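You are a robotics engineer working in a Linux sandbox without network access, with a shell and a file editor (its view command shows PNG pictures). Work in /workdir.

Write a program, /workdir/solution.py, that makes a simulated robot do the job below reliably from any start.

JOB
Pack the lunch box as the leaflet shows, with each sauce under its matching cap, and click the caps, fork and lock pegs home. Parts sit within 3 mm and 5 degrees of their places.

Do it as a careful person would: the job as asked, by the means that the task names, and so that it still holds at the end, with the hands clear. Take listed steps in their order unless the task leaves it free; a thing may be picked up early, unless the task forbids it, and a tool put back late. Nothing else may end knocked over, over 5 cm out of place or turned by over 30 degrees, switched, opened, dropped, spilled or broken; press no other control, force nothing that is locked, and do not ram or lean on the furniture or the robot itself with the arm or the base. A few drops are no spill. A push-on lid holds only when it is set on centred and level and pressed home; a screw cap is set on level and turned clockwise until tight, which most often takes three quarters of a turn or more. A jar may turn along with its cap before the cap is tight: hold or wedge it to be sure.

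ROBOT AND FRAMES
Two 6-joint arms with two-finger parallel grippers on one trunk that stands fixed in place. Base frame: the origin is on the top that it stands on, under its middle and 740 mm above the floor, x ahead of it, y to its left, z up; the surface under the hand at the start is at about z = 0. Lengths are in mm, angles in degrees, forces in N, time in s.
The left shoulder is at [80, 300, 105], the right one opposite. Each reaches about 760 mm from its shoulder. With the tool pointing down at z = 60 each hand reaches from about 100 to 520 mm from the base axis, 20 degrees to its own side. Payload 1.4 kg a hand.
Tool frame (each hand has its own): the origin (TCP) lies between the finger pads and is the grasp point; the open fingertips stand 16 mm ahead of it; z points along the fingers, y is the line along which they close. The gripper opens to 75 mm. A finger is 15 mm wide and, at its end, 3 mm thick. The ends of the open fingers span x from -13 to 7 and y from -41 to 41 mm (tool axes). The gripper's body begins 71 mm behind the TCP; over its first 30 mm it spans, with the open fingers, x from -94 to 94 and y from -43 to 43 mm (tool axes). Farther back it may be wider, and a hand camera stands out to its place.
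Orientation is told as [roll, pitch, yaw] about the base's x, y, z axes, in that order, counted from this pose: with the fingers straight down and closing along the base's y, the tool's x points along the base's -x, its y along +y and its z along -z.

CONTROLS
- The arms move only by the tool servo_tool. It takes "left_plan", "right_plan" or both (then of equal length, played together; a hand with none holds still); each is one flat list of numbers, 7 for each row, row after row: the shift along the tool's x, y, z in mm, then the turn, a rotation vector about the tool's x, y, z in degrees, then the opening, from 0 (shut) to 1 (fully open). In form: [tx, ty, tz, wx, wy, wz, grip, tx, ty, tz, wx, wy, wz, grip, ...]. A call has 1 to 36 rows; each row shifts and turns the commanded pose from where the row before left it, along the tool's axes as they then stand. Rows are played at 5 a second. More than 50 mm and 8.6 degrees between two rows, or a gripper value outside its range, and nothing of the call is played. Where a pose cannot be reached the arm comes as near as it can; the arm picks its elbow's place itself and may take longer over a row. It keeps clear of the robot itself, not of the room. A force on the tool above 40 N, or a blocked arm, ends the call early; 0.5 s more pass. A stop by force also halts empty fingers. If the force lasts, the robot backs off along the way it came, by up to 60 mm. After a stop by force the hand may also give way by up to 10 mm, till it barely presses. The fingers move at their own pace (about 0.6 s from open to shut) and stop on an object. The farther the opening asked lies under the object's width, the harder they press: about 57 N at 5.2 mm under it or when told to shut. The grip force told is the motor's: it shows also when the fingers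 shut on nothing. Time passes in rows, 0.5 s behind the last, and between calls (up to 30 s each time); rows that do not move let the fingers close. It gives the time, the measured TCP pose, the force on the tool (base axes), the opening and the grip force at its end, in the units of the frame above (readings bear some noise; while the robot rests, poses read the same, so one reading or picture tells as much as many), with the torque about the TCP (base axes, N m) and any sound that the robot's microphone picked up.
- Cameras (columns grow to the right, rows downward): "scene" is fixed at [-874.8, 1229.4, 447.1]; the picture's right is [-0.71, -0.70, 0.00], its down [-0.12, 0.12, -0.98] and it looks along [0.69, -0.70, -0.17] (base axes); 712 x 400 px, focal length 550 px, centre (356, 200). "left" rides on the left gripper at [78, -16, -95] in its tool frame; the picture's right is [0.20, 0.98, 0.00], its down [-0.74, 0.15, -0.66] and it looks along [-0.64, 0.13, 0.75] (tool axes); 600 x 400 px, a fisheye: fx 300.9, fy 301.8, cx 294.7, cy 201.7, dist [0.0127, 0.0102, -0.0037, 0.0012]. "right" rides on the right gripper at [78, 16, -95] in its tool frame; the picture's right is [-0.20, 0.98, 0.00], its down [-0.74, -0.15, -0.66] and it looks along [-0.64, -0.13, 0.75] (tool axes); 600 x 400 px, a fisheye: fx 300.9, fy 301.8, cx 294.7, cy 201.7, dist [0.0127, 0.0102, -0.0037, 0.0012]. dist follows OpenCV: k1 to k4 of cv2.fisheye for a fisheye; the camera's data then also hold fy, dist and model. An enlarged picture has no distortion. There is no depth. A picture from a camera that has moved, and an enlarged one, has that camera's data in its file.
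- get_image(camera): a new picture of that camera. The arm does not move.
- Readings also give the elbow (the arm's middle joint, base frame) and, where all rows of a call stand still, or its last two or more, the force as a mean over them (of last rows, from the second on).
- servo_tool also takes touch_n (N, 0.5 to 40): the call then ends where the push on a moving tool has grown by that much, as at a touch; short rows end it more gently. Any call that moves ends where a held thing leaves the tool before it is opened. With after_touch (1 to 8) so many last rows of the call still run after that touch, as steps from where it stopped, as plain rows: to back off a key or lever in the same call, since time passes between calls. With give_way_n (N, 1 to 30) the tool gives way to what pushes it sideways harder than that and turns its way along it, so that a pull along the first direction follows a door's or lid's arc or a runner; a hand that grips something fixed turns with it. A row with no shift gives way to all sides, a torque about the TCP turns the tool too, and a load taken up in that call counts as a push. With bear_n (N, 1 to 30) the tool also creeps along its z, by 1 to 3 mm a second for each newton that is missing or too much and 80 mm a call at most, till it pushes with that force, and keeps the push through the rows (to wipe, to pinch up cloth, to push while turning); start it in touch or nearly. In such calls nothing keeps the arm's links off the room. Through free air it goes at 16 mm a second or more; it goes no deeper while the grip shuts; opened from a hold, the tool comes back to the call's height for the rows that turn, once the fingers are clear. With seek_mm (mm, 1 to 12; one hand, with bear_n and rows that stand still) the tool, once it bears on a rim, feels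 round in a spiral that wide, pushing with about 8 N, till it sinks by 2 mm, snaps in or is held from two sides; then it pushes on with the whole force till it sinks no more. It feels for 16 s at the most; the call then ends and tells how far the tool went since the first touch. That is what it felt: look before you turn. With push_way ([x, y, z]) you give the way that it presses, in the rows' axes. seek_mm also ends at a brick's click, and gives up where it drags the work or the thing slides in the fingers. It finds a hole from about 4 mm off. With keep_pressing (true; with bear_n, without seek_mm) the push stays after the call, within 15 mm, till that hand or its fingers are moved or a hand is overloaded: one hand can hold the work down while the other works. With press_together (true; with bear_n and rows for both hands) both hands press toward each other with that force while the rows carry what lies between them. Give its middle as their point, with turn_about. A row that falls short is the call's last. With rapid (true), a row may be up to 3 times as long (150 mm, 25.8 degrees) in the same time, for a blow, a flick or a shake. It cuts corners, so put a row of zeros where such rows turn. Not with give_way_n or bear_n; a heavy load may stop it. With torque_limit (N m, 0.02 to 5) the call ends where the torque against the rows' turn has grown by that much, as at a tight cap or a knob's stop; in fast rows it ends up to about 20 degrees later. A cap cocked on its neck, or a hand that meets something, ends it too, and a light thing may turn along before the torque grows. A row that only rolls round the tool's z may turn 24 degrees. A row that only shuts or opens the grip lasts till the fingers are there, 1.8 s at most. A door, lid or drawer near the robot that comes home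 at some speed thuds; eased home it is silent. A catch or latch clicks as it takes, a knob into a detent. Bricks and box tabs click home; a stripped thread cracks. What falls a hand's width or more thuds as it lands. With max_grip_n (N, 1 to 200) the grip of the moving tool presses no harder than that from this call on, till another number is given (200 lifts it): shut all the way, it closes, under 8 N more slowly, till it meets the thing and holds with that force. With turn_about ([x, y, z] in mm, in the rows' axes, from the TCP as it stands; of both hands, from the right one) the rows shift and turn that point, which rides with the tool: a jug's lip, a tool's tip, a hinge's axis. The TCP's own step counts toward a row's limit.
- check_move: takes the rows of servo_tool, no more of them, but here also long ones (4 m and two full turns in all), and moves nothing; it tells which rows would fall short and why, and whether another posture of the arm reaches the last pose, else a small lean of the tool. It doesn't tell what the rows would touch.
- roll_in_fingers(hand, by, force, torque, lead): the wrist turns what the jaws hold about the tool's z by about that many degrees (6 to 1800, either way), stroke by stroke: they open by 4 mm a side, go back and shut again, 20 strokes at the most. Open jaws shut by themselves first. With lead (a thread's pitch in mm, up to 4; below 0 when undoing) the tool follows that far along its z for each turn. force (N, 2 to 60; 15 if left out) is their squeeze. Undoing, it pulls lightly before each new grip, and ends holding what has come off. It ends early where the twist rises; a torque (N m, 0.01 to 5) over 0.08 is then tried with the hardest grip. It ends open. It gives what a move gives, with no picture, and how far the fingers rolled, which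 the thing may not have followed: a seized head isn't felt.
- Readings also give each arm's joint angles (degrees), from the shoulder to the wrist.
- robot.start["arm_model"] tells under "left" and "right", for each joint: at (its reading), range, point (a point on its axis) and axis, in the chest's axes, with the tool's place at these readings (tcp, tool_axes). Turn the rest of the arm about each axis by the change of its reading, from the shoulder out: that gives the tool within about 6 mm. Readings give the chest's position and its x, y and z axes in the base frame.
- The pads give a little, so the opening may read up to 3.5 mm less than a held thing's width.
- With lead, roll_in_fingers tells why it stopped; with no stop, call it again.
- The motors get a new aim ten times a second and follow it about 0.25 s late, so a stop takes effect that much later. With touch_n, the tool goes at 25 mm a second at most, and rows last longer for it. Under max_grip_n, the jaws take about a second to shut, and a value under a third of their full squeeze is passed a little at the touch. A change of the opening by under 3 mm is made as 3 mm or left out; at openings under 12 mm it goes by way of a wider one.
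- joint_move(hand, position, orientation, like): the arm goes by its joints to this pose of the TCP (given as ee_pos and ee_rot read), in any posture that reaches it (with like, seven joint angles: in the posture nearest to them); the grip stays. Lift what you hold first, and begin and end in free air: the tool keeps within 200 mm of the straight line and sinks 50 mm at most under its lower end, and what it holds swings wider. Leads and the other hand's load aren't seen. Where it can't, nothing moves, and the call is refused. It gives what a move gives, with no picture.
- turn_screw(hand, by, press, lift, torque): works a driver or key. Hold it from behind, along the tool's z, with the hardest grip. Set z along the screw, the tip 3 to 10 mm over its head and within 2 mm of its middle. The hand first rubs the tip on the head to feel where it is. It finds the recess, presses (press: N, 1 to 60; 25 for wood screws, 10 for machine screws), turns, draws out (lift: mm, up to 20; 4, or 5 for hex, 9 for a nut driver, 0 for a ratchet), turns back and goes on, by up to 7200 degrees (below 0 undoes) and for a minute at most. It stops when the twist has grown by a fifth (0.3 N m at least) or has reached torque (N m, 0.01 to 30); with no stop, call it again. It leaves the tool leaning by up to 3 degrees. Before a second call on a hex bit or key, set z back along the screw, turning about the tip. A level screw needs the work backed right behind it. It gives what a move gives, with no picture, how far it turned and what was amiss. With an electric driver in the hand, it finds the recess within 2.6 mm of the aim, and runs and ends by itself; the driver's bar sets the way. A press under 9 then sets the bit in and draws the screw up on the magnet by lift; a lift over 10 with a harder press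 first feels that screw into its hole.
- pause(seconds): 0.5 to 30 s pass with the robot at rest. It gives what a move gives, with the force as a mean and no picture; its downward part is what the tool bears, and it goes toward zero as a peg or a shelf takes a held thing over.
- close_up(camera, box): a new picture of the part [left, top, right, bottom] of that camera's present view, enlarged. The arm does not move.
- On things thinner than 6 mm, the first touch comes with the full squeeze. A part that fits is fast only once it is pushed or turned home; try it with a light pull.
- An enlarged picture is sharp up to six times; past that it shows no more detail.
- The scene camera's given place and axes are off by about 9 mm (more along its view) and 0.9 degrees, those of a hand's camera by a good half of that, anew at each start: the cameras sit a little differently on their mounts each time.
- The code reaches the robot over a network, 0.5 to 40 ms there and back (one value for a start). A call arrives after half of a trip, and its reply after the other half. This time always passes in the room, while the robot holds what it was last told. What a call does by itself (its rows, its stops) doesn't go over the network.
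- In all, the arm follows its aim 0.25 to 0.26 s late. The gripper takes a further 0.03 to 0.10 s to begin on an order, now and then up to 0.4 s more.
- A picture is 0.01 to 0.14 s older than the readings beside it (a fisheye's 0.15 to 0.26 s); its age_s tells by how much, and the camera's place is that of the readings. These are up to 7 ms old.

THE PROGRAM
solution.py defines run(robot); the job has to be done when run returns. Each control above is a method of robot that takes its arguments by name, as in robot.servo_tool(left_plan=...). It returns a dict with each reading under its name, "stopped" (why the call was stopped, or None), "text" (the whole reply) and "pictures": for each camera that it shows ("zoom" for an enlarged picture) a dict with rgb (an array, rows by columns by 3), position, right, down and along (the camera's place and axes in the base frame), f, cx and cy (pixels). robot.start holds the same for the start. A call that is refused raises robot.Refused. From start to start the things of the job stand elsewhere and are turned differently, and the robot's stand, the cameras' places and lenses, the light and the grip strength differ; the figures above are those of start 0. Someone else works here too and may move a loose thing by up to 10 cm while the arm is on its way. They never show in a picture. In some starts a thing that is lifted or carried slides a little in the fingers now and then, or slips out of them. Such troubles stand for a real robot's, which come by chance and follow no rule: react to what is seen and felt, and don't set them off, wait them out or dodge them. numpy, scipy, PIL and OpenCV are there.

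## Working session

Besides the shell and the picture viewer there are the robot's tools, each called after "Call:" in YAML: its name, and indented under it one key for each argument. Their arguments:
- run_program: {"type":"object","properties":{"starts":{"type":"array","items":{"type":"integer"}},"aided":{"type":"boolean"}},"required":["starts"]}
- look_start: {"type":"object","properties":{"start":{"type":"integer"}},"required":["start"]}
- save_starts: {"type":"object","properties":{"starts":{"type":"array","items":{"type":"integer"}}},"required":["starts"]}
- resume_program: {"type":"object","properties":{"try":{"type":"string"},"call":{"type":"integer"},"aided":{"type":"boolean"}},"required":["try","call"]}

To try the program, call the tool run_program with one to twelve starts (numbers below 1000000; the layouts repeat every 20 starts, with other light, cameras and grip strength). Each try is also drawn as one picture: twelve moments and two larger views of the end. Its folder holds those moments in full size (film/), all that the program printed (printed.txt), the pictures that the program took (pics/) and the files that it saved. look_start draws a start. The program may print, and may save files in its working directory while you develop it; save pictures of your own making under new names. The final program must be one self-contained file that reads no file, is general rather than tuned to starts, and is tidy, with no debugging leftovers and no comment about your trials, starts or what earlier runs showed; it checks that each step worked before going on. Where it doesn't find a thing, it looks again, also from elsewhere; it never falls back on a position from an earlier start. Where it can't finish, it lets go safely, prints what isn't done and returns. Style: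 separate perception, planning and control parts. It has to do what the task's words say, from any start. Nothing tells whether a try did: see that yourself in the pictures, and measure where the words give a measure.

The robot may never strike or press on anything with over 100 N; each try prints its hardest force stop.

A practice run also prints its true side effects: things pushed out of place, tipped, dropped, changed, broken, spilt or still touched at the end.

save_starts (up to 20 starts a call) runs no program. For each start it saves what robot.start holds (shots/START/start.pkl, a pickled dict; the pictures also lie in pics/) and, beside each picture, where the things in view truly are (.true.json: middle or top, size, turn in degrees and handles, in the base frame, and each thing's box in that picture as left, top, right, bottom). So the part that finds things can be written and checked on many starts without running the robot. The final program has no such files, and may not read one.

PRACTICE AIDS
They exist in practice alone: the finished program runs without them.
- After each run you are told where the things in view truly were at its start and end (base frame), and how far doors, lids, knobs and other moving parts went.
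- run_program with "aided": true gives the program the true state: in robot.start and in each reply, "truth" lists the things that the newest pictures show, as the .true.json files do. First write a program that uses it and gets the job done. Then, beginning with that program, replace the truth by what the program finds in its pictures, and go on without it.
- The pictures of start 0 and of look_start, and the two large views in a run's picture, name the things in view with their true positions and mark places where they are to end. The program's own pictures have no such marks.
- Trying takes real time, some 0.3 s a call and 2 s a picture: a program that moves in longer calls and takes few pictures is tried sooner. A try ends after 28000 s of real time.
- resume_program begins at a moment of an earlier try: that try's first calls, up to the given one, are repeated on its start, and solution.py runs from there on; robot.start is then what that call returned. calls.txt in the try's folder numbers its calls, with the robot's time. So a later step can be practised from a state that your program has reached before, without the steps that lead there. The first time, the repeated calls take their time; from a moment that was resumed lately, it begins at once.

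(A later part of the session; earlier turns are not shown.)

```bash
cd /workdir; cat src/a_geometry.py src/b_models.py
```

```text
"""Packs the lunch box as its leaflet shows.

Lengths are in mm, angles in degrees and forces in N. A pose is a 4 x 4 matrix.
The file has five parts: geometry and models, perception, planning, control, and the job.
"""
import itertools
from dataclasses import dataclass
from functools import lru_cache

import cv2
import numpy as np
from scipy.linalg import block_diag
from scipy.spatial import ConvexHull
from scipy.spatial.transform import Rotation

# ======================================================================================
# Geometry
# ======================================================================================


def turn(vector):
    """Rotation matrix of a rotation vector."""
    return cv2.Rodrigues(np.radians(np.asarray(vector, float)))[0]


def turn_of(matrix):
    """Rotation vector of a rotation matrix."""
    return np.degrees(Rotation.from_matrix(matrix).as_rotvec())


def pose(place=(0, 0, 0), axes=np.eye(3)):
    frame = np.eye(4)
    frame[:3, :3], frame[:3, 3] = axes, place
    return frame


def flat_pose(x, y, z, yaw=0.0):
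    return pose((x, y, z), turn((0, 0, yaw)))


def pose_of(six):
    return pose(six[:3], turn(six[3:6]))


def six_of(frame):
    return np.r_[frame[:3, 3], turn_of(frame[:3, :3])]


def inverse(frame):
    return pose(-frame[:3, :3].T @ frame[:3, 3], frame[:3, :3].T)


def carry(frame, points):
    return np.asarray(points, float) @ frame[:3, :3].T + frame[:3, 3]


def shifted(frame, shift):
    """The pose moved along the base's axes."""
    return pose(frame[:3, 3] + shift, frame[:3, :3])


def adjoint(frame):
    """Takes a small shift and turn, given in the axes of frame, to the axes that frame is given in."""
    axes = frame[:3, :3]
    return np.block([[axes, np.radians(np.cross(frame[:3, 3], axes.T).T)], [np.zeros((3, 3)), axes]])


def yaw_of(frame):
    return np.degrees(np.arctan2(frame[1, 0], frame[0, 0]))


def tilt_of(frame):
    return np.degrees(np.arccos(np.clip(frame[2, 2], -1, 1)))


def wrap(angle, period=360.0):
    return (angle + period / 2) % period - period / 2


def apart(one, other, distance, angle):
    """Whether two poses differ by more than this distance or this turn about the upright."""
    return np.linalg.norm(one[:3, 3] - other[:3, 3]) > distance or abs(wrap(yaw_of(one) - yaw_of(other))) > angle


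def ramp(value, low, high):
    return np.clip((value - low) / (high - low), 0, 1)


def grid(middle, radius, step):
    """Places (x, y) within radius of middle."""
    places = np.mgrid[-radius:radius:step, -radius:radius:step].reshape(2, -1).T
    return places[np.linalg.norm(places, axis=1) < radius] + middle[:2]


def outside(shape, frame, places):
    """How far each place (x, y) lies outside the rectangle that a shape takes up on the table."""
    axes = turn((0, 0, yaw_of(frame)))[:2, :2]
    corners, places = carry(frame, shape.corners)[:, :2] @ axes, places @ axes
    return np.linalg.norm(np.maximum(corners.min(0) - places, places - corners.max(0)).clip(0), axis=-1)


def slopes(function, count, step=0.01):
    """Derivatives of a vector function of count numbers, at zero."""
    middle = function(np.zeros(count))
    return np.array([(function(row) - middle) / step for row in np.eye(count) * step]).T


class Solid:
    """A convex body, the hull of the given corners. One without a colour only hides things."""

    def __init__(self, corners, colour=None, flat=False):
        self.corners, self.colour, self.flat = np.asarray(corners, float), colour, flat
        hull = ConvexHull(self.corners)
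        self.middle = self.corners[hull.vertices].mean(0)
        self.radius = np.linalg.norm(self.corners - self.middle, axis=1).max()
        self.faces = hull.equations
        self.planes = np.unique(hull.equations.round(5), axis=0)
        face, side = np.nonzero(np.arange(len(hull.simplices))[:, None] < hull.neighbors)
        self.between = np.c_[face, hull.neighbors[face, side]]
        self.edges = np.c_[hull.simplices[face, (side + 1) % 3], hull.simplices[face, (side + 2) % 3]]

    def moved(self, frame):
        return Solid(carry(frame, self.corners), self.colour, self.flat)

    def outline(self, eye, spacing):
        """Points on the outline seen from eye, spacing radians apart, and the outward way at each."""
        front = self.faces[:, :3] @ eye + self.faces[:, 3] > 0
        edges = self.edges[front[self.between[:, 0]] != front[self.between[:, 1]]]
        if not len(edges):
            return np.zeros((0, 3)), np.zeros((0, 3))
        a, b = self.corners[edges[:, 0]] - eye, self.corners[edges[:, 1]] - eye
        out = np.cross(a, b)
        span = np.linalg.norm(out, axis=1)
        out *= (-np.sign(out @ (self.middle - eye)) / (span + 1e-9))[:, None]
        span = np.arctan2(span, (a * b).sum(1))
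        ends = np.cumsum(span)
        at = np.arange(spacing / 2, ends[-1], spacing)
        edge = np.searchsorted(ends, at)
        share = ((ends[edge] - at) / span[edge])[:, None]
        return eye + a[edge] * share + b[edge] * (1 - share), out[edge]

    def entry(self, eye, points):
        """How far toward each point (1 at the point) a ray from eye enters; inf where it misses."""
        rays, centre = points - eye, self.middle - eye
        near_by = (rays @ centre) ** 2 >= (centre @ centre - self.radius ** 2) * (rays ** 2).sum(1)
        result = np.full(len(points), np.inf)
        if near_by.any():
            above = self.planes[:, :3] @ eye + self.planes[:, 3]
            rate = rays[near_by] @ self.planes[:, :3].T
            cross = -above / np.where(np.abs(rate) < 1e-9, 1e-9, rate)
            near = np.where(rate < 0, cross, 0).max(1).clip(0)
            far = np.where(rate >= 0, cross, np.inf).min(1)
            result[near_by] = np.where(near < far, near, np.inf)
        return result

    def distance(self, points):
        """How far each point lies outside the farthest face; below zero inside."""
        return (points @ self.planes[:, :3].T + self.planes[:, 3]).max(1)


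def level(ring, z):
    return np.c_[ring, np.full(len(ring), z)]


def rounded(x0, x1, y0, y1, radius):
    angles = np.linspace(0, np.pi / 2, 5)
    centres = [(x1 - radius, y1 - radius), (x0 + radius, y1 - radius),
               (x0 + radius, y0 + radius), (x1 - radius, y0 + radius)]
    return np.concatenate([centre + radius * np.c_[np.cos(angles + i * np.pi / 2), np.sin(angles + i * np.pi / 2)]
                           for i, centre in enumerate(centres)])


def block(x0, x1, y0, y1, z0, z1, colour=None, radius=0.0, bevel=0.0, flat=False):
    """An upright block with rounded corners and bevelled top and bottom edges."""
    (x0, x1), (y0, y1) = sorted((x0, x1)), sorted((y0, y1))
    rings = [level(rounded(x0 + cut, x1 - cut, y0 + cut, y1 - cut, max(radius - cut, 0)), z)
             for cut, z in ((bevel, z0), (0, z0 + bevel), (0, z1 - bevel), (bevel, z1))]
    return Solid(np.concatenate(rings), colour, flat)


def lathe(profile, colour=None, x=0.0, y=0.0, flat=False):
    """An upright round body from pairs of radius and height."""
    angles = np.arange(28) * 2 * np.pi / 28
    ring = np.c_[np.cos(angles), np.sin(angles)]
    return Solid(np.concatenate([level((x, y) + radius * ring, z) for radius, z in profile]), colour, flat)


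def disc(radius, z, colour, x=0.0, y=0.0):
    """A round patch on a level face."""
    return lathe([(radius, z - 0.05), (radius, z)], colour, x, y, flat=True)


# ======================================================================================
# Models: the arms
# ======================================================================================

SIDES = {"left": 1, "right": -1}
JOINT_RANGE = np.array([[-148, 173], [-88, 118], [2, 175], [-88, 88], [2, 178], [-118, 118]])
FLANGE = pose((166.3, 0, -44), [[0, 0, 1], [0, 1, 0], [-1, 0, 0]])
DOWN = pose(axes=np.diag([-1.0, 1.0, -1.0]))
FULL_OPENING = 75.0


def shoulder(side):
    return np.array([60.0, 300.0 * side, 105.0])


def chain(side, angles):
    """The tool's pose at these joint angles, and the frame and axis of each joint."""
    links = [(shoulder(side), (0, 0, -side), 0), ((20, 0, 0), (0, 1, 0), 0), ((0, 0, 264), (0, 1, 0), 90),
             ((245, 0, 60), (0, 1, 0), 0), ((74.05, 0, 0), (0, 0, side), 90), ((0, 0, 0), (-side, 0, 0), 0)]
    frame, joints = np.eye(4), []
    for (place, axis, zero), angle in zip(links, angles):
        frame = frame @ pose(place, turn(np.multiply(axis, angle - zero)))
        joints.append((frame, np.array(axis, float)))
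    return frame @ FLANGE, joints


def joints_for(side, tools):
    """Joint angles for one tool pose or an array of them; nan beyond the arm's length."""
    x, y, z = (tools[..., :3, i] for i in range(3))
    wrist = tools[..., :3, 3] - 166.3 * z - 44.0 * x - shoulder(side)
    azimuth = np.arctan2(wrist[..., 1], wrist[..., 0])
    left = np.stack([-np.sin(azimuth), np.cos(azimuth), 0 * azimuth], -1)
    pitch = np.arctan2(-z[..., 2], z[..., 0] * left[..., 1] - z[..., 1] * left[..., 0])
    out = np.hypot(wrist[..., 0], wrist[..., 1]) - 20 - 74.05 * np.cos(pitch)
    up = wrist[..., 2] + 74.05 * np.sin(pitch)
    span = np.hypot(out, up)
    cosine = (264 ** 2 + span ** 2 - 245 ** 2 - 60 ** 2) / (2 * 264 * span)
    upper = np.arctan2(out, up) - np.arccos(np.where(np.abs(cosine) < 1, cosine, np.nan))
    fore = np.arctan2(264 * np.cos(upper) - up, out - 264 * np.sin(upper)) + np.arctan2(60, 245)
    yaw = np.arcsin((z * left).sum(-1))
    roll = np.arctan2(-(x * left).sum(-1), (y * left).sum(-1))
    return np.degrees(np.stack([-side * azimuth, upper, np.pi / 2 + fore - upper, pitch - fore,
                                np.pi / 2 + side * yaw, side * roll], -1))


def camera_mount(side):
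    along, right = np.array([-0.643, 0.133 * side, 0.754]), np.array([0.2026 * side, 0.979, 0])
    along /= np.linalg.norm(along)
    down = np.cross(along, right) / np.linalg.norm(np.cross(along, right))
    return pose((77.9, -16.1 * side, -94.7), np.c_[np.cross(down, along), down, along])


@dataclass(eq=False)
class Shape:
    """The solids whose outlines show in a picture, and those that take up room if they are others."""
    looks: list
    bulk: list = None
    overlap: tuple = ()  # two of the looks that show only where they overlap
    mark: tuple = None  # a colour, and the height at which the middle shows that colour

    def __post_init__(self):
        self.bulk = self.bulk or [solid for solid in self.looks if not solid.flat]
        self.corners = np.concatenate([solid.corners for solid in self.bulk])
        self.radius = np.linalg.norm(self.corners[:, :2], axis=1).max()
        self.height = self.corners[:, 2].max()


# Cross-sections of a finger in the tool's axes: z, its two edges in x, and its thickness.
FINGER = [(16, -4, 4.4, 2.8), (15, -5.3, 5.4, 3), (5, -14.6, 5.4, 4.7), (-3, -21.6, 5.4, 6.2),
          (-10, -27.8, 5.4, 7.1), (-23, -39.6, 5.4, 12.2), (-43, -87.6, 5.4, 20.6), (-53, -93.6, 5.4, 24.7)]


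def finger_sections(opening):
    """The four corners of each cross-section of each finger."""
    sections = []
    for z, back, front, thickness in FINGER:
        inner = max(0, -0.066 * z)
        sections.append([(front, inner, z), (front, thickness, z), (back, inner, z),
                         (back, inner + 0.7 * (thickness - inner), z)])
    one = np.array(sections) + (0, opening / 2, 0)
    return np.array([one, one * (1, -1, 1)])


@lru_cache(maxsize=64)
def hand_shape(opening):
    fingers = [Solid(np.r_[a, b], "dark") for finger in finger_sections(opening) for a, b in zip(finger, finger[1:])]
    return Shape(fingers, fingers + [block(-130, 6.4, -90, 90, -120, -48), block(-80, 6.4, -40, 40, -260, -120)])


@lru_cache(maxsize=None)
def hand_points(opening):
    """Points along the edges of the fingers, and under the gripper's body and its camera."""
    edges = [np.linspace(a, b, int((a[0, 2] - b[0, 2]) / 2) + 2).reshape(-1, 3)
             for finger in finger_sections(opening) for a, b in zip(finger, finger[1:])]
    body = np.mgrid[-94:10:6j, -43:43:4j, -71:-71:1j].reshape(3, -1).T
    camera = [(x, y, z) for x, z in ((68, -101), (86, -87), (100, -104)) for y in np.linspace(-33, 33, 5)]
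    return np.concatenate(edges + [body, camera])


# ======================================================================================
# Models: the things. Each has its origin in the middle of its foot and its length along x.
# ======================================================================================

BOTH = (1, -1)
# How things may come to lie after a fall: turns about their x, then about their y.
ROLLS = [(0, pitch) for pitch in range(0, 181, 30)]
TOPPLES = [(roll, 0) for roll in (0, 30, 60, 92)] + [(60, 20), (60, -20), (92, 20), (92, -20)]
STAYS_FLAT = [(0, 0), (0, 22), (0, -22), (25, 0), (-25, 0)]


@dataclass(eq=False)
class Kind:
    """A sort of thing; turned by its period it is the same again, and a round one has none."""
    name: str
    shape: Shape
    period: float
    lies: list = None
    toppled: Shape = None  # how it looks from the side or from below
    in_hand: Shape = None  # how it looks in the fingers, if they squeeze or shade it
    holder: Shape = None  # what it stands in or lies on at first
    vagueness: float = 1.0  # how loosely its outline follows the model
    rest: float = 0.0  # how far its holder raises it
    hollow: bool = False  # whether only a rim tells its underside from its top

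    def shape_at(self, frame):
        return self.toppled if self.toppled and tilt_of(frame) > 40 else self.shape


def walls(x, y, thickness, z0, z1, colour):
    return ([block(s * x, s * (x - thickness), -y + 3, y - 3, z0, z1, colour) for s in BOTH]
            + [block(-x + 3, x - 3, s * y, s * (y - thickness), z0, z1, colour) for s in BOTH])


def tray_kind():
    rings = [level(rounded(-145 + cut, 145 - cut, -130 + cut, 130 - cut, 12 - cut), z)
             for cut, z in ((1.7, 0), (0, 11), (1, 12.3))]
    bulk = walls(144, 129, 3, 1, 13, "grey") + [block(-142, 142, -127, 127, 1, 4, "grey", 10)]
    return Kind("tray", Shape([Solid(np.concatenate(rings), "grey")], bulk), 180, vagueness=8)


def box_kind():
    rings = [level(rounded(-95 + cut, 95 - cut, -75 + cut, 75 - cut, 9.9 - cut), z)
             for cut, z in ((4.7, 0), (0, 4.7), (0, 65.3), (0.7, 66))]
    ears = [block(-14.9, 14.9, s * 73, s * 98.9, 56.3, 66, "teal") for s in BOTH]
    holes = [disc(4.5, 66, "hole", 0, s * 88) for s in BOTH]
    ribs = [block(s * 86, s * 92, -1, 11, 4, 54, "teal") for s in BOTH] + [block(47, 59, -72, -66, 4, 54, "teal")]
    shell = walls(95, 75, 3, 4.7, 66, "teal") + [block(-91, 91, -71, 71, 0.7, 4, "teal", 6)]
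    looks = [Solid(np.concatenate(rings), "teal")] + ears + holes
    return Kind("lunch box", Shape(looks, shell + ears + ribs, mark=("teal", 30)), 180)


def ice_pack_kind():
    lobe = block(29.7, 77.7, -23.5, 23.5, 0, 16, None, 6.4, 1.5).corners
    neck = [(x, s * (y - cut), z) for x, y in ((19.9, 14.5), (29.7, 23.5)) for s in BOTH
            for cut, z in ((1.5, 0), (0, 1.5), (0, 14.5), (1.5, 16))]
    lobes = [Solid(np.r_[lobe[lobe[:, 0] > 60], neck] * (s, 1, 1), "blue") for s in BOTH]
    shape = Shape(lobes + [block(-23, 23, -14.5, 14.5, 0, 16, "blue", 0, 1.5)], mark=("blue", 12))
    return Kind("ice pack", shape, 180, STAYS_FLAT)


def wrap_kind():
    def shape(width):
        ring = [(width / 2 * np.cos(angle), 16 * np.sin(angle)) for angle in np.arange(20) * np.pi / 10]
        pieces = [("red", [(-6, 1), (6, 1)])] + [("white", [(6 * s, 1), (36 * s, 1)]) for s in BOTH]
        pieces += [("green", [(36 * s, 0.97), (60 * s, 0.97), (67.7 * s, 0.78)]) for s in BOTH]
        return Shape([Solid([(x, size * y, 16 + size * z) for x, size in profile for y, z in ring], colour)
                      for colour, profile in pieces], mark=("red", 28))
    return Kind("wrap", shape(37), 180, STAYS_FLAT[:2] + [(0, 45)], in_hand=shape(32), vagueness=4)


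def divider_kind(name, length):
    plate, handle = (-length / 2, length / 2, -2.05, 2.05), (-14.7, 14.7, -5.8, 5.8)
    body = [block(*plate, 0, 50.7, "cream"), block(*handle, 36, 50.5, "cream")]
    tops = [block(*plate, 50.7, 50.75, "glare"), block(*handle, 50.5, 50.55, "glare")]
    face = [block(-14.7, 14.7, s * 5.8, s * 5.85, 36, 50.5, "rim", flat=True) for s in BOTH]
    holder = Shape([block(s * (length / 2 - 26), s * (length / 2 - 4), -9, 9, 0, 12) for s in BOTH])
    return Kind(name, Shape(body + tops, mark=("cream", 45)), 180, TOPPLES,
                Shape(body + face, mark=("cream", 25)), Shape(body), holder)


def pot_kind(colour, sauce, through_wall):
    body = lathe([(16.3, 0), (18.1, 1.8), (17.9, 44)], "clear")
    if colour == "white":  # the wall does not change this colour
        shape = Shape([disc(17.1, 38.5, colour), disc(17.6, 44, "rim"), body], mark=(colour, 38.5))
    else:
        shape = Shape([disc(17.1, 38.5, colour), disc(17.4, 44, colour), body], overlap=(0, 1), mark=(colour, 38.5))
    sauce_body = lathe([(17.1, 2), (17.1, 38.5)], through_wall)
    toppled = Shape([sauce_body, disc(17.9, 44, "rim"), disc(17.1, 1.5, "rim")], [sauce_body, body], mark=(through_wall, 22))
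    return Kind(f"{sauce} pot", shape, 0, ROLLS, toppled)


def cap_kind(colour):
    profile = [(20.45, 0), (20.45, 11), (19.5, 12)]
    looks = lathe(profile[colour == "white":], colour)  # in the shade, a white side is as grey as the tray
    toppled = Shape([lathe(profile, colour)], mark=(colour, 6))
    return Kind(f"{colour} cap", Shape([looks], [lathe(profile)], mark=(colour, 10)), 0, ROLLS[:4], toppled, hollow=True)


def shaker_kind():
    body, top = [(10.45, 0), (10.45, 33.8)], [(10.45, 33.8), (10.45, 45.7), (7.8, 49)]
    looks = [lathe([(10.5, 12), (10.5, 34)], "pink"), lathe(top, "metal"), disc(8, 49, "metal")]
    bulk = [lathe(body, "pink"), lathe(top)]
    return Kind("shaker", Shape(looks, bulk, mark=("pink", 20)), 0, ROLLS, Shape(bulk[:1] + looks[1:], bulk, mark=("pink", 20)),
                holder=Shape([lathe([(15, 0), (15, 12)])]), vagueness=2)


def lid_kind():
    ears = [block(-14.8, 14.8, s * 73, s * 98.9, 9.2, 10.8, "white") for s in BOTH]
    fittings = [block(-31.7, 31.7, -3.3, 11.1, 10.8, 31, "teal", 3, 2.5), block(-18, 18, -51.6, -32.5, 10.8, 19.2, "teal")]
    looks = [block(-95, 95, -75, 75, 9.2, 10.8, "white", 10, 0.6)] + ears + fittings
    holes = [disc(5, 10.8, "hole", 0, s * 88) for s in BOTH]
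    shape = Shape(looks + holes, looks + [block(-91, 91, -71, 71, 0, 9.2, None, 7)], mark=("teal", 25))
    return Kind("lid", shape, 360, STAYS_FLAT)


def closed_box_kind():
    lid = [[solid.moved(LID_SEAT) for solid in solids] for solids in (LID.shape.looks, LID.shape.bulk)]
    body = [solid for solid in BOX.shape.looks if not solid.flat]
    return Kind("closed box", Shape(body + lid[0], body + lid[1], mark=("teal", 85)), 360)


def fork_kind():
    def plate(*corners):
        return Solid([(x, y, z) for x, y in corners for z in (3, 3.7)], "green")
    head = plate(*[(x, s * y) for x, y in ((21, 6.1), (32.2, 11.9), (44, 11.9)) for s in BOTH])
    tines = [plate((43, s * 11.9), (43, s * 5.9), (64, s * 10.2), (64, s * 8)) for s in BOTH]
    middle = plate((43, 3), (43, -3), (64, 1), (64, -1))
    shape = Shape([block(-63.8, 21.5, -5.7, 5.7, 0, 10.8, "green", 1.3, 1.3), head, middle] + tines, mark=("green", 8))
    return Kind("fork", shape, 360, STAYS_FLAT, holder=Shape([block(-55, 25, -12, 12, -7, 0)]), rest=7)


def peg_kind():
    head = lathe([(7.85, 13.3), (8.85, 14.3), (8.85, 27.1), (6.4, 30)], "orange")
    whole = [head, lathe([(4.3, 0), (4.3, 13.3)], "orange")]
    return Kind("lock peg", Shape([head], whole, mark=("orange", 23)), 0, ROLLS, Shape(whole, mark=("orange", 21)),
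                holder=Shape([lathe([(8, 0), (8, 13)])]))


POT_RINGS = [(-68, -36), (-22, -36), (24, -36)]
LID_SEAT = flat_pose(0, 0, 60)
TRAY, BOX, LID, ICE_PACK, WRAP = tray_kind(), box_kind(), lid_kind(), ice_pack_kind(), wrap_kind()
CLOSED_BOX, SHAKER, FORK, PEG = closed_box_kind(), shaker_kind(), fork_kind(), peg_kind()
LONG_DIVIDER, SHORT_DIVIDER = divider_kind("long divider", 182), divider_kind("short divider", 73)
POTS = {"red": pot_kind("red", "ketchup", "mauve"), "yellow": pot_kind("yellow", "mustard", "tan"),
        "white": pot_kind("white", "mayo", "milky")}
CAPS = {colour: cap_kind(colour) for colour in POTS}
```

```bash
cd /workdir; cat src/c_vision.py
```

```text
# ======================================================================================
# Perception: pictures
# ======================================================================================

GAMMA = 1.8
# Each colour as log(red / green) and log(blue / green), and what its brightness counts for.
COLOURS = {
    "teal": (-0.85, 0.0, 0.0), "blue": (-0.7, 0.4, 0.0), "green": (-0.25, -0.8, 0.0),
    "red": (1.1, -0.05, 0.0), "orange": (0.6, -0.6, 0.0), "yellow": (0.2, -1.25, 0.0),
    "pink": (0.6, 0.25, 0.0), "grey": (0.0, 0.05, 0.0), "cream": (0.04, -0.13, 0.25),
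    "mauve": (0.33, 0.0, 0.0), "tan": (0.12, -0.42, 0.0), "milky": (-0.01, -0.08, 0.0),
    "white": (0.0, -0.05, 0.7), "glare": (0.0, -0.05, 0.7), "dark": (0.0, 0.0, -0.7), "hole": (None, None, -0.7),
}
ANY_COLOUR = ("metal", "clear", "rim")
VEILED = {"mauve": "red", "tan": "yellow", "milky": "milky"}  # sauces seen through a pot's wall, and as they are
FAINT = ("clear", "rim", "glare")  # outlines that often do not show
SHOT_DOUBT = (0.8, 0.8, 0.8, 0.3, 0.3, 0.3)  # how far pictures from different places disagree


def unlikeness(rgb, colour):
    """How far each pixel is from the named colour. Only differences of it count for white and dark."""
    r, g, b = np.moveaxis(np.log(rgb + 12.0), -1, 0)
    red, blue, light = COLOURS[colour]
    hue = 0 if red is None else np.hypot(r - g - red, b - g - blue)
    return hue - light * (g - (5.3 if light > 0 else 4.0))


def ends_colour(colour, inner, outer, shade=False):
    """From 0 to 1, how surely the colour ends between two pixels.

    Metal and clear plastic take on any colour; with shade, pale things may be darker than what is behind them.
    """
    if colour in ANY_COLOUR:
        return 0.7 * ramp(np.abs(np.log((inner + 12) / (outer + 12))).max(-1), 0.03, 0.2)
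    if colour in VEILED:
        alike = ramp(-np.minimum(unlikeness(inner, colour), 0.5 * unlikeness(inner, VEILED[colour]) + 0.1), -0.3, -0.18)
        return alike * ends_colour("clear", inner, outer) / 0.7
    if shade and colour in ("white", "cream", "glare"):
        neutral = ramp(-unlikeness(inner, "grey"), -0.6, -0.35)
        return np.maximum(ends_colour(colour, inner, outer), 0.8 * neutral * ends_colour("clear", inner, outer))
    inner, outer = unlikeness(inner, colour), unlikeness(outer, colour)
    return ramp(outer - inner, 0.03, 0.22) * ramp(-inner, -1.15, -0.6)


def colour_gains(picture):
    """Gains that take out a hand camera's colour cast, judged by the dark grey gripper."""
    pixels = picture["rgb"][300:395, 100:500].reshape(-1, 3).astype(float)
    brightness = pixels.sum(1)
    low, high = np.percentile(brightness, (10, 45))
    tint = pixels[(brightness >= low) & (brightness <= high)].mean(0)
    return (tint[1] / tint) ** 0.7


class View:
    """A picture with its lens, its colours balanced by the given gains."""

    def __init__(self, picture, gains=(1, 1, 1)):
        light = cv2.GaussianBlur(picture["rgb"].astype(np.float32) ** GAMMA, (0, 0), 0.7)
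        self.rgb = np.minimum(light ** (1 / GAMMA) * np.float32(gains), 255 * min(gains))
        self.focal = np.array([picture["f"], picture.get("fy", picture["f"])])
        self.centre = np.array([picture["cx"], picture["cy"]]) - 0.5
        self.bend = np.r_[picture["dist"][::-1], 1] if picture.get("model") == "fisheye" else None

    def pixels(self, points):
        """Where points in the camera's axes appear."""
        side, ahead = points[..., :2], points[..., 2]
        if self.bend is None:
            return self.centre + self.focal * side / np.maximum(ahead, 1e-3)[..., None]
        off = np.linalg.norm(side, axis=-1) + 1e-9
        angle = np.arctan2(off, ahead)
        bent = angle * np.polyval(self.bend, np.minimum(angle, 1.5) ** 2)
        return self.centre + self.focal * side * (bent / off)[..., None]

    def shows(self, pixels, margin=4):
        size = np.array(self.rgb.shape[1::-1])
        inside = ((pixels >= margin) & (pixels <= size - 1 - margin)).all(-1)
        if self.bend is not None:
            inside &= np.linalg.norm(pixels - self.centre, axis=-1) < 322 - margin
        return inside

    def colours(self, pixels):
        pixels = pixels.astype(np.float32)
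        return cv2.remap(self.rgb, pixels[..., 0], pixels[..., 1], cv2.INTER_LINEAR, borderMode=cv2.BORDER_REPLICATE)

    def covered(self, shapes, colour=None):
        """A mask of the pixels that the given (shape, frame) take up, or only their parts of one colour."""
        mask = np.zeros(self.rgb.shape[:2], np.uint8)
        for shape, frame in shapes:
            for solid in shape.bulk if colour is None else [s for s in shape.looks if s.colour == colour]:
                points = carry(frame, solid.outline(inverse(frame)[:3, 3], 0.01)[0])
                points = points[points[:, 2] > 0.2 * np.linalg.norm(points, axis=1)]
                if len(points) > 2:
                    cv2.fillConvexPoly(mask, cv2.convexHull(self.pixels(points).round().astype(np.int32)), 1)
        return cv2.dilate(mask, np.ones((5, 5), np.uint8)) > 0

    def borders(self, pixels, normals, colour, reach, shade, count=4):
        """For each pixel, the clearest places along its normal where the colour ends, and their worth."""
        steps = np.arange(-reach - 3, reach + 3.1, 0.5)
        line = pixels[:, None] + steps[None, :, None] * normals[:, None]
        beside = 1.2 * (normals[:, ::-1] * (1, -1))[:, None]
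        rgb = (self.colours(line - beside) + self.colours(line) + self.colours(line + beside)) / 3
        light = rgb ** GAMMA
        change = light[:, 7:-5] - light[:, 5:-7]
        grey = change.mean(-1)
        slope = np.sqrt(grey ** 2 + 3 * ((change - grey[..., None]) ** 2).mean(-1))
        contrast = slope / (GAMMA * ((light[:, :-12] + light[:, 12:]).mean(-1) / 2 + 1) ** (1 - 1 / GAMMA))
        inner, outer = (rgb[:, :-12] + rgb[:, 2:-10]) / 2, (rgb[:, 12:] + rgb[:, 10:-2]) / 2
        worth = ends_colour(colour, inner, outer, shade) * ramp(contrast, 1.0, 5)
        worth[:, 1:-1] *= (slope[:, 1:-1] >= slope[:, :-2]) & (slope[:, 1:-1] > slope[:, 2:])
        worth[:, [0, -1]] = 0
        best = np.argsort(-worth * contrast ** 0.3, axis=1)[:, :count].clip(1, slope.shape[1] - 2)
        row = np.arange(len(best))[:, None]
        before, at, after = slope[row, best - 1], slope[row, best], slope[row, best + 1]
        fine = (0.25 * (after - before) / np.maximum(2 * at - before - after, 1e-6)).clip(-0.25, 0.25)
        contrast = contrast[row, best]
        worth = worth[row, best] * (contrast / (contrast.max(1, keepdims=True) + 1e-6)) ** 0.5
        return steps[6:-6][best] + fine, worth * (np.diff(best, axis=1, prepend=-1) != 0)


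class Contour:
    """The visible outline of a shape at frame (camera axes); others lists (shape, frame) that may hide it."""

    def __init__(self, view, shape, frame, others=(), spacing=4.0, clipped=True):
        eye, drawn = inverse(frame)[:3, 3], shape.looks
        found = [solid.outline(eye, spacing / view.focal[0]) for solid in drawn]
        points, out = np.concatenate([f[0] for f in found]), np.concatenate([f[1] for f in found])
        owners = np.repeat(np.arange(len(drawn)), [len(f[0]) for f in found])
        keep = view.shows(view.pixels(carry(frame, points))) | (not clipped)
        points, out, owners = points[keep], out[keep], owners[keep]
        colours = np.array([solid.colour for solid in drawn])[owners]
        distance = np.linalg.norm(points - eye, axis=1)
        pixel = out * (distance / view.focal[0])[:, None]
        keep = np.ones(len(points), bool)
        for one, other in itertools.permutations(shape.overlap, 2):
            keep &= (owners != one) | np.isfinite(drawn[other].entry(eye, points))
        for index, (other, there) in enumerate([(shape, frame), *others]):
            change = inverse(there) @ frame
            origin = carry(change, eye)
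            outer = carry(change, points + pixel * (3.5 if index else 2.5))
            inner = carry(change, points - pixel * (3.5 if index else 0.5))
            for solid in other.bulk:
                alike = (colours == solid.colour) & (index == 0 or solid.colour != "clear")
                behind = solid.entry(origin, outer)
                keep &= ~(alike & np.isfinite(behind))
                if index or solid.colour != "clear":
                    keep &= alike & (index == 0) | (np.minimum(behind, solid.entry(origin, inner)) > 1 - 4.0 / distance)
        self.points, self.colours, self.owners = points[keep], colours[keep], owners[keep]
        self.scale = view.focal[0] / distance[keep]
        self.pixels = view.pixels(carry(frame, self.points))
        along = view.pixels(carry(frame, self.points + 1e-3 * np.cross(out[keep], self.points - eye))) - self.pixels
        across = view.pixels(carry(frame, self.points + 0.1 * out[keep])) - self.pixels
        normals = along[:, ::-1] * (1, -1) / (np.linalg.norm(along, axis=1)[:, None] + 1e-12)
        self.normals = normals * np.sign((across * normals).sum(1))[:, None]

    def borders(self, view, reach, shade=True):
        offsets, worth = np.zeros((2, len(self.points), 4))
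        for colour in set(self.colours):
            mine = self.colours == colour
            offsets[mine], worth[mine] = view.borders(self.pixels[mine], self.normals[mine], colour, reach, shade)
        return offsets, worth


@dataclass
class Match:
    """A correction of a thing's pose (in its own axes), and how well the outline bears it out."""
    change: np.ndarray
    prior: np.ndarray  # the covariance of the pose before
    spread: np.ndarray  # and after
    support: float = 0.0  # the share of the visible outline that was found
    length: float = 0.0  # its length
    weakest: float = 0.0  # that share among the parts that fix its place along x, or else along y
    in_view: float = 0.0  # the length of the visible outline
    surprise: float = 0.0  # the correction's square, measured by the prior

    def good(self):
        return self.support > 0.55 and self.length > 15 and self.surprise < 40

    def sure(self):
        return self.good() and self.support > 0.72 and self.surprise < 20

    def evidence(self, prior):
        """The log-likelihood of what was seen, had the pose's covariance been prior."""
        inv = np.linalg.inv
        information, pull = inv(self.spread) - inv(self.prior), inv(self.spread) @ self.change
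        return 0.5 * (pull @ inv(information + inv(prior)) @ pull - np.linalg.slogdet(np.eye(6) + prior @ information)[1])

    def beats(self, other):
        """Whether this match, made with more doubt than the other, explains the picture clearly better."""
        likelier = self.good() and self.evidence(self.prior) > self.evidence(other.prior) + 2.5
        return self.good() and self.support > other.support + (-0.02 if likelier else 0.1)


def guesses(rates, offsets, worth, spread, noise, count=120):
    """Pose corrections that each agree with a few borders drawn by chance."""
    dice = np.random.default_rng(len(rates))
    changes, spreads = np.zeros((count, len(spread))), np.tile(spread, (count, 1, 1))
    chance = worth.max(1) + 1e-6
    for _ in range(14):
        point = dice.choice(len(rates), count, p=chance / chance.sum())
        pull = np.einsum("hij,hj->hi", spreads, rates[point])
        variance = (pull * rates[point]).sum(1) + (2 * noise[point]) ** 2
        miss = offsets[point] - (rates[point] * changes).sum(1)[:, None]
        odds = np.c_[worth[point] * np.exp(-0.5 * miss ** 2 / variance[:, None]), np.full(count, 0.05)]
        drawn = (odds.cumsum(1) < dice.random(count)[:, None] * odds.sum(1)[:, None]).sum(1)
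        gain = pull * ((drawn < miss.shape[1]) / variance)[:, None]
        changes += gain * miss[np.arange(count), np.minimum(drawn, miss.shape[1] - 1)][:, None]
        spreads -= gain[:, :, None] * pull[:, None, :]
    return changes


def refine(changes, rates, offsets, worth, stiffness, noise, weight, widths):
    """Draws each correction toward the borders near it; gives them with their merits and information."""
    for width in widths:
        miss = offsets - (changes @ rates.T)[:, :, None]
        near = worth * np.exp(-0.5 * (miss / (width * noise[:, None])) ** 2)
        share = near / (near.sum(2, keepdims=True) + 0.15) * (weight / noise ** 2)[:, None]
        information = np.einsum("hn,ni,nj->hij", share.sum(2), rates, rates, optimize=True) + stiffness
        changes = np.linalg.solve(information, ((share * offsets).sum(2) @ rates)[..., None])[..., 0]
    merit = 2 * weight * np.log1p(near.max(2) / 0.15).sum(1) - 0.5 * ((changes @ stiffness) * changes).sum(1)
    return changes, merit, information


def match(view, shape, frame, spread, others=(), shade=True):
    """Fits a thing's outline to the picture, starting from frame with the covariance spread."""
    prior = block_diag(spread, 1.0)
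    stiffness, change = np.linalg.inv(prior), np.zeros(7)
    for widest in (45, 10, 4, 2.5):
        contour = Contour(view, shape, frame @ pose_of(change), others)
        if len(contour.points) < 8:
            return Match(np.zeros(6), spread, spread)
        rates = slopes(lambda step: (view.pixels(carry(frame @ pose_of(change[:6] + step), contour.points))
                                     * contour.normals).sum(1), 6)
        blurred = np.isin(contour.colours, ("clear", "rim"))
        rates = np.c_[rates, np.hypot(0.25, 0.1 * contour.scale) * (1 + blurred)]  # how much fatter it may look
        noise = np.hypot(0.3, 0.12 * contour.scale)
        doubt = np.sqrt(((rates @ prior) * rates).sum(1)).max()
        reach = np.ceil(np.clip(3 * doubt + 2, 2.5, widest))
        offsets, worth = contour.borders(view, reach, shade)
        offsets += (rates[:, :6] @ change[:6])[:, None]
        weight = min(0.5, 40 / len(rates))
        changes = change[None]
        if reach > 4:
            changes = np.r_[changes, guesses(rates, offsets, worth, prior, noise)]
            changes, merit, _ = refine(changes, rates, offsets, worth, stiffness, noise, weight, (4,))
            changes = changes[np.argsort(-merit)[:12]]
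        changes, merit, information = refine(changes, rates, offsets, worth, stiffness, noise, weight, (3, 2, 1.5, 1.5))
        change = changes[merit.argmax()]
    found = ((np.abs(offsets - (rates @ change)[:, None]) < 2.5 * noise[:, None]) & (worth > 0.15)).any(1)
    needed = np.where(np.isin(contour.colours, FAINT), 0.25, 1.0)
    sideways, lengths = needed[:, None] * (rates[:, :2] / contour.scale[:, None]) ** 2, 4 * needed / contour.scale
    return Match(change[:6], spread, np.linalg.inv(information[merit.argmax()])[:6, :6], found @ needed / needed.sum(),
                 found @ lengths, (found @ sideways / (sideways.sum(0) + 1)).min(), lengths.sum(), change @ stiffness @ change)


def sample(layer, pixels):
    columns, rows = np.moveaxis(pixels.round().astype(int), -1, 0)
    return layer[rows.clip(0, layer.shape[0] - 1), columns.clip(0, layer.shape[1] - 1)]


@dataclass
class Shot:
    """A picture, its camera's pose, and the hands and the other things as (shape, pose in the camera's axes)."""
    view: View
    camera: np.ndarray
    hands: list
    known: list


def resting(shape, axes):
    """The pose with these axes at which the shape's mark is over the origin and its lowest point level with it."""
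    frame = pose(axes=axes) @ pose((0, 0, -(shape.mark or (0, 0))[1]))
    return shifted(frame, (0, 0, -carry(frame, shape.corners)[:, 2].min()))


def likely_poses(shot, kind, places, step, axes=np.eye(3), count=5):
    """The poses on a grid of places, at any yaw of these axes, at which the picture shows most of the kind's outline.

    What the hands hide is left out, and so is colour that the known things account for. Gives (score, pose) pairs.
    """
    view, to_camera, shape = shot.view, inverse(shot.camera), kind.shape_at(axes)
    hidden, rest = view.covered(shot.hands), resting(shape, axes)
    taken = {solid.colour: view.covered(shot.known, solid.colour) for solid in shape.looks}
    if shape.mark:
        colour, height = shape.mark
        alike = (unlikeness(view.rgb, colour) < (0.3 if colour in VEILED else 0.75)) & ~view.covered(shot.known, colour)
        pixels = view.pixels(carry(to_camera, places + carry(rest, (0, 0, height))))
        places = places[view.shows(pixels) & (sample(cv2.dilate(alike.astype(np.uint8), np.ones((3, 3), np.uint8)), pixels) > 0)]

    def scores_of(contour, frame, shifts, which):
        pixels = view.pixels(carry(frame, contour.points[which]) + (shifts @ shot.camera[:3, :3])[:, None])
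        across = (contour.normals * np.maximum(0.8 * step * contour.scale, 2)[:, None])[which]
        visible, worth = view.shows(pixels) & ~sample(hidden, pixels), np.zeros(pixels.shape[:2])
        for colour in set(contour.colours[which]):
            mine = contour.colours[which] == colour
            inner, outer = pixels[:, mine] - across[mine], pixels[:, mine] + across[mine]
            worth[:, mine] = ends_colour(colour, sample(view.rgb, inner), sample(view.rgb, outer)) * ~sample(taken[colour], inner)
        needed = np.where(np.isin(contour.colours[which], FAINT), 0.25, 1.0)
        return (worth * visible) @ needed / (0.75 * visible @ needed + 0.25 * needed.sum())

    period = kind.period if abs(axes[2, 2]) > 0.99 else 360
    turn_step = min(20, np.degrees(1.6 * step / shape.radius))
    tiles = np.unique(places[:, :2] // (30 * step), axis=0, return_inverse=True)[1].ravel()
    scored = []
    for tile, yaw in itertools.product(set(tiles), np.linspace(0, period, int(period / turn_step) + 1, endpoint=False)):
        spots = places[tiles == tile]
        middle = spots.mean(0)
        frame = to_camera @ flat_pose(*middle, yaw) @ rest
        contour = Contour(view, shape, frame, spacing=max(3, shape.radius / 10), clipped=False)
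        if len(contour.points) < 8:
            continue
        few = np.nonzero(~np.isin(contour.colours, FAINT))[0]
        spots = spots[np.argsort(-scores_of(contour, frame, spots - middle, few[::len(few) // 16 + 1]))[:60]]
        scores = scores_of(contour, frame, spots - middle, slice(None))
        scored += [(scores[i], spots[i], yaw) for i in np.argsort(-scores)[:10] if scores[i] > 0.25]
    best = []
    for score, spot, yaw in sorted(scored, key=lambda entry: -entry[0]):
        if len(best) < count and all(np.linalg.norm(spot - other) > 3 * step
                                     or abs(wrap(yaw - turned, period or 360)) > 3 * turn_step for _, other, turned in best):
            best.append((score, spot, yaw))
    return [(score, flat_pose(*spot, yaw) @ rest) for score, spot, yaw in best]


def fit_shots(kind, frame, spread, shots):
    """Fits a pose to several pictures in turn. Gives its merit, the pose, its covariance and the good matches."""
    shape, merit, matches = kind.shape_at(frame), 0.0, []
    for shot in shots:
        found = match(shot.view, shape, inverse(shot.camera) @ frame, spread + np.diag(SHOT_DOUBT) ** 2, shot.hands + shot.known)
        merit += 3 * found.length - 2 * found.in_view - found.surprise
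        if found.good():
            frame, spread = frame @ pose_of(found.change), found.spread
            matches.append(found)
        elif not matches:
            break
    return merit, frame, spread, matches


def shows_rim(shape, frame, shots):
    """Whether the upper face of a round thing is darker inside than at its edge, as a hollow is."""
    angles = np.linspace(0, 2 * np.pi, 36, endpoint=False)
    ring = np.c_[np.cos(angles), np.sin(angles)]
    steps = []
    for shot in shots:
        rings = np.array([level(ring * (shape.radius - inset), shape.height) for inset in np.arange(0, 5.1, 0.5)])
        pixels = shot.view.pixels(carry(inverse(shot.camera) @ frame, rings))
        light = np.log(shot.view.colours(pixels).max(-1) + 12)
        clear = (shot.view.shows(pixels) & ~sample(shot.view.covered(shot.hands), pixels)).all(0)
        steps += list((light[1:4].max(0) - light[5:9].min(0))[clear])
    return np.median(steps)
```

```bash
cd /workdir; cat src/d_estimate.py
```

```text
# ======================================================================================
# Perception: where the arms and the things are
# ======================================================================================

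# Doubts are standard deviations of a shift (x, y, z) and a turn (about x, y, z).
SLACK = np.array([0.5, 0.5, 0.5, 0.12, 0.12, 0.12])
PICTURE_DOUBT = np.array([0.1, 0.1, 0.1, 0.08, 0.08, 0.05])
BASE_BACKLASH = 0.12


class Belief:
    """A Kalman filter over the errors of all poses, the arms' own included."""

    def __init__(self):
        self.nodes, self.spread = [], np.zeros((0, 0))

    def enrol(self, node):
        self.nodes.append(node)
        self.spread = np.pad(self.spread, (0, 6))
        return slice(len(self.spread) - 6, len(self.spread))

    def between(self, camera, node):
        """How the errors move node as the camera sees it, and the covariance of that."""
        frame = node.pose
        rates = node.rates(frame) - camera.rates(frame)
        return rates, rates @ self.spread @ rates.T + np.diag((node.vagueness * PICTURE_DOUBT) ** 2)

    def learn(self, camera, node, found):
        """Takes in a match of node, whatever prior it was made with."""
        inv = np.linalg.inv
        rates, prior = self.between(camera, node)
        after = inv(inv(found.spread) - inv(found.prior) + inv(prior))
        gain = self.spread @ rates.T @ inv(prior)
        change = after @ inv(found.spread) @ found.change
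        goal = inverse(camera.pose) @ node.pose @ pose_of(rates @ gain @ change)
        for _ in range(3):
            for each in self.nodes:
                each.correct(gain[each.slot] @ change)
            change = six_of(inverse(node.pose) @ camera.pose @ goal)
        self.spread -= gain @ (prior - after) @ gain.T
        self.spread = (self.spread + self.spread.T) / 2


class Node:
    """An uncertain pose relative to a parent that carries it along, or to the base frame."""
    vagueness = 1.0

    def __init__(self, belief, parent, local, doubt):
        self.belief, self.slot = belief, belief.enrol(self)
        self.reset(parent, local, doubt)

    @property
    def pose(self):
        return self.parent.pose @ self.local if self.parent else self.local

    def own_rates(self, frame):
        return adjoint(inverse(frame) @ self.pose)

    def rates(self, frame):
        """How each error of the belief moves this node, in the axes of frame."""
        rates = self.parent.rates(frame) if self.parent else np.zeros((6, len(self.belief.spread)))
        rates[:, self.slot] = self.own_rates(frame)
        return rates

    def correct(self, change):
        self.local = self.local @ pose_of(change)

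    def reset(self, parent, local, doubt):
        self.parent, self.local = parent, local
        self.fade(0, doubt)

    def fade(self, share, doubt):
        """Keeps only a share of what was known of this error; the rest is new, with this doubt."""
        self.belief.spread[self.slot] *= share
        self.belief.spread[:, self.slot] *= share
        self.loosen(np.sqrt(1 - share ** 2) * np.array(doubt))

    def loosen(self, doubt, frame=None):
        """Adds doubt, given in the node's own axes or in those of frame."""
        spread = np.diag(doubt) if frame is None else adjoint(inverse(self.pose) @ frame) * doubt
        self.belief.spread[self.slot, self.slot] += spread @ spread.T

    def attach(self, parent):
        """Hands the node to another parent, where it is."""
        frame, change = self.pose, np.eye(len(self.belief.spread))
        change[self.slot] = self.rates(frame) - (parent.rates(frame) if parent else 0)
        self.belief.spread = change @ self.belief.spread @ change.T
        self.parent, self.local = parent, inverse(parent.pose) @ frame if parent else frame


class Joints(Node):
    """An arm's joints; their errors are the offsets of their readings."""

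    def __init__(self, belief, foot, side, angles):
        super().__init__(belief, foot, np.eye(4), (0.7, 1, 1, 3, 3, 4))
        self.side, self.angles, self.offsets, self.stand = side, angles, np.zeros(6), inverse(foot.local)
        self.correct(0)

    def own_rates(self, frame):
        root = inverse(frame) @ self.parent.pose @ self.stand
        return np.array([adjoint(root @ joint)[:, 3:] @ axis for joint, axis in self.axes]).T

    def correct(self, change):
        self.offsets = self.offsets + change
        tool, self.axes = chain(self.side, self.angles + self.offsets)
        self.local = self.stand @ tool


def angles_read(reply, name):
    axes = Rotation.from_euler("xyz", reply[f"{name}_ee_rot"], degrees=True).as_matrix()
    return joints_for(SIDES[name], pose(reply[f"{name}_ee_pos"], axes) @ DOWN)


class Hand:
    """Where an arm's tool and camera truly are, as far as readings and pictures tell."""

    def __init__(self, belief, name, start):
        self.name, self.side = name, SIDES[name]
        foot = Node(belief, None, pose(shoulder(self.side) * (1, 1, 0)), (10, 7, 6, 0.5, 1, 0.1))
        self.joints = Joints(belief, foot, self.side, angles_read(start, name))
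        self.flange = Node(belief, self.joints, np.eye(4), (0.3, 0.3, 2.5, 0.1, 0.1, 0.1))
        self.tool = Node(belief, self.flange, np.eye(4), SLACK)
        self.camera = Node(belief, self.tool, camera_mount(self.side), (3.5, 3.5, 6.5, 0.3, 0.3, 0.3))
        self.gains = colour_gains(start["pictures"][name])
        self.read(start)

    def read(self, reply):
        angles = angles_read(reply, self.name)
        angles[0] += np.clip(self.joints.angles[0] - angles[0], -BASE_BACKLASH, BASE_BACKLASH)
        share = np.exp(-np.linalg.norm(angles - self.joints.angles) / 40)
        self.joints.angles, self.opening = angles, reply[f"{self.name}_width"]
        self.joints.correct(0)
        self.tool.local = pose_of(share * six_of(self.tool.local))
        self.tool.fade(share, SLACK)

    @property
    def shape(self):
        return hand_shape(round(max(self.opening, 0) * 5) / 5)

    @property
    def root(self):
        """The base frame, as this arm's foot has it."""
        return self.joints.parent.pose @ self.joints.stand

    def angles_for(self, tools):
        """The readings at which the tool truly has these poses."""
        flanges = inverse(self.root) @ tools @ inverse(self.flange.local @ self.tool.local)
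        return joints_for(self.side, flanges) - self.joints.offsets

    def tool_at(self, angles):
        return self.root @ chain(self.side, angles + self.joints.offsets)[0] @ self.flange.local @ self.tool.local


class Thing(Node):
    """A thing of the job. It counts as found for as long as pictures bear out its pose."""

    def __init__(self, belief, kind):
        super().__init__(belief, None, np.eye(4), np.zeros(6))
        self.kind, self.name, self.vagueness, self.found = kind, kind.name, kind.vagueness, False

    @property
    def held(self):
        return self.parent is not None and not isinstance(self.parent, Thing)

    @property
    def shape(self):
        return self.held and self.kind.in_hand or self.kind.shape_at(self.pose)

    def lose(self):
        self.attach(None)
        self.found = False

    def spin(self, yaw):
        """Turns the frame of a thing that looks the same either way, and carries nothing."""
        change = np.eye(len(self.belief.spread))
        change[self.slot, self.slot] = adjoint(flat_pose(0, 0, 0, -yaw))
        self.belief.spread = change @ self.belief.spread @ change.T
        self.local = self.local @ flat_pose(0, 0, 0, yaw)


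class World:
    """The hands and the things, kept up to date from pictures."""

    def __init__(self, start):
        self.belief = Belief()
        self.hands = {name: Hand(self.belief, name, start) for name in SIDES}
        self.things = []

    def add(self, kind):
        self.things.append(Thing(self.belief, kind))
        return self.things[-1]

    def others(self, *left_out):
        return [thing for thing in self.things if thing.found and thing not in left_out]

    def floor(self, places):
        """The height of what lies under each place: a tray or the table."""
        height = np.zeros(len(places))
        for tray in self.others():
            if tray.kind is TRAY:
                inside = tray.shape.looks[0].distance(carry(inverse(tray.pose), level(places[:, :2], 7))) < 0
                height[inside] = 4
        return height

    def hand_shapes(self, camera):
        return [(hand.shape, inverse(camera.pose) @ hand.tool.pose) for hand in self.hands.values()]

    def thing_shapes(self, camera, left_out):
        return [(thing.shape, inverse(camera.pose) @ thing.pose) for thing in self.others(left_out)]

    def shot(self, hand, view, thing):
        return Shot(view, hand.camera.pose, self.hand_shapes(hand.camera), self.thing_shapes(hand.camera, thing))

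    def sight(self, hand, view, thing):
        others = self.hand_shapes(hand.camera) + self.thing_shapes(hand.camera, thing)
        prior = self.belief.between(hand.camera, thing)[1]
        return match(view, thing.shape, inverse(hand.camera.pose) @ thing.pose, prior, others, shade=thing.found)

    def see_fingers(self, hand, view):
        """Learns how the camera sits on the hand from the outline of the fingers."""
        prior = self.belief.between(hand.camera, hand.tool)[1]
        found = match(view, hand.shape, inverse(hand.camera.local), prior)
        if found.support > 0.5:
            self.belief.learn(hand.camera, hand.tool, found)

    def see(self, hand, view, thing, shaken=None, repeated=False):
        """Updates a thing that is about where it is expected, or, if that fits better, off by the doubt shaken.

        A repeated view of the same kind tells nothing new unless the thing has moved.
        """
        before = self.belief.spread.copy()
        found = self.sight(hand, view, thing)
        if shaken is not None:
            thing.loosen(*shaken)
            again = self.sight(hand, view, thing)
            if again.beats(found):
                found, repeated = again, False
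            else:
                self.belief.spread = before
        if found.good() and not repeated:
            self.belief.learn(hand.camera, thing, found)
        return found

    def search(self, hand, view, thing, middle, radius, lowest=0):
        """Looks for an upright thing within radius of middle: on the table, or on a tray if lowest is above it."""
        known = thing.parent, thing.local, thing.found, self.belief.spread.copy()
        step = np.clip(thing.shape.radius / 16, 2.5, 10)
        places = grid(middle, radius, step)
        before, thing.found = thing.pose, False
        places = level(places, self.floor(places))
        places = places[places[:, 2] >= lowest] + (0, 0, 0.75 * thing.kind.rest)
        rise, tilt, turns = 0.2 + 0.4 * thing.kind.rest, 12 / thing.shape.radius, bool(thing.kind.period)
        tried = []
        for _, frame in likely_poses(self.shot(hand, view, thing), thing.kind, places, step):
            turned = yaw_of(before) - yaw_of(frame)
            frame = frame @ flat_pose(0, 0, 0, turned - wrap(turned, thing.kind.period) if turns else turned)
            thing.reset(None, frame, (step, step, rise, tilt, tilt, 6 * turns))
            found = self.sight(hand, view, thing)
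            if found.sure() and found.weakest > 0.55 and found.length > 2 * thing.shape.radius:
                tried.append((found, frame))
        thing.parent, thing.local, thing.found, self.belief.spread = known
        if tried:
            found, frame = max(tried, key=lambda entry: entry[0].support + entry[0].weakest - 0.008 * entry[0].surprise)
            thing.reset(None, frame, (200, 200, rise, tilt, tilt, 60 * turns))
            self.belief.learn(hand.camera, thing, found)
            thing.found = True
        return bool(tried)

    def locate(self, thing, shots, middle, radius):
        """The best fit to these pictures (see fit_shots) of a thing that may lie anyhow, on anything; or None."""
        kind, step = thing.kind, np.clip(thing.kind.shape.radius / 9, 3, 6)
        places = grid(middle, radius, step)
        top = np.zeros(len(places))
        for other in self.others(thing):
            near = outside(other.shape, other.pose, places) < kind.shape.radius
            top[near] = np.maximum(top[near], carry(other.pose, other.shape.corners)[:, 2].max())
        places = np.concatenate([level(places[top >= height - 12], height) for height in (2, 18, 36, 54, 72)])
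        guessed = [guess for roll, pitch in kind.lies
                   for guess in likely_poses(shots[0], kind, places, step, turn((0, pitch, 0)) @ turn((roll, 0, 0)), 3)]
        fits = []
        for _, frame in sorted(guessed, key=lambda guess: -guess[0])[:14]:
            square = np.abs(frame[2, :3]).max() > 0.99
            for tilt, favour in [(12, 0), (1, 4 * kind.shape.radius ** 0.5 * len(shots))][:1 + int(square)]:
                doubt = adjoint(inverse(frame) @ pose(carry(frame, (0, 0, kind.shape.height / 2)))) * (4, 4, 9, tilt, tilt, 8)
                merit, *fit = fit_shots(kind, frame, doubt @ doubt.T, shots)
                fits.append((merit + favour, *fit))
        twins = [other.pose[:3, 3] for other in self.others(thing) if other.kind is kind]
        fits = [fit for fit in fits if fit[3] and all(np.linalg.norm(fit[1][:3, 3] - twin) > 15 for twin in twins)]
        return max(fits, key=lambda fit: fit[0], default=None)

    def read_marks(self, hand, view, box):
        """The colours that mark the three rings, or None. Turns the box's frame so that they lie at -y."""
        camera = inverse(box.pose) @ hand.camera.pose
        hidden = view.covered(self.hand_shapes(hand.camera))
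        for way in BOTH:
            spots = level(way * np.array(POT_RINGS), 4.5)
            pixels = view.pixels(carry(inverse(camera), spots))
            blocked = np.min([solid.entry(camera[:3, 3], spots) for solid in box.shape.bulk], axis=0) < 1
            if (view.shows(pixels) & ~sample(hidden, pixels) & ~blocked).all():
                rgb = sample(view.rgb, pixels)
                colours = min(itertools.permutations(POTS), key=lambda order: sum(map(unlikeness, rgb, order)))
                if all(unlikeness(pixel, colour) < unlikeness(pixel, "teal") for pixel, colour in zip(rgb, colours)):
                    box.spin(90 - 90 * way)
                    return colours
        return None
```

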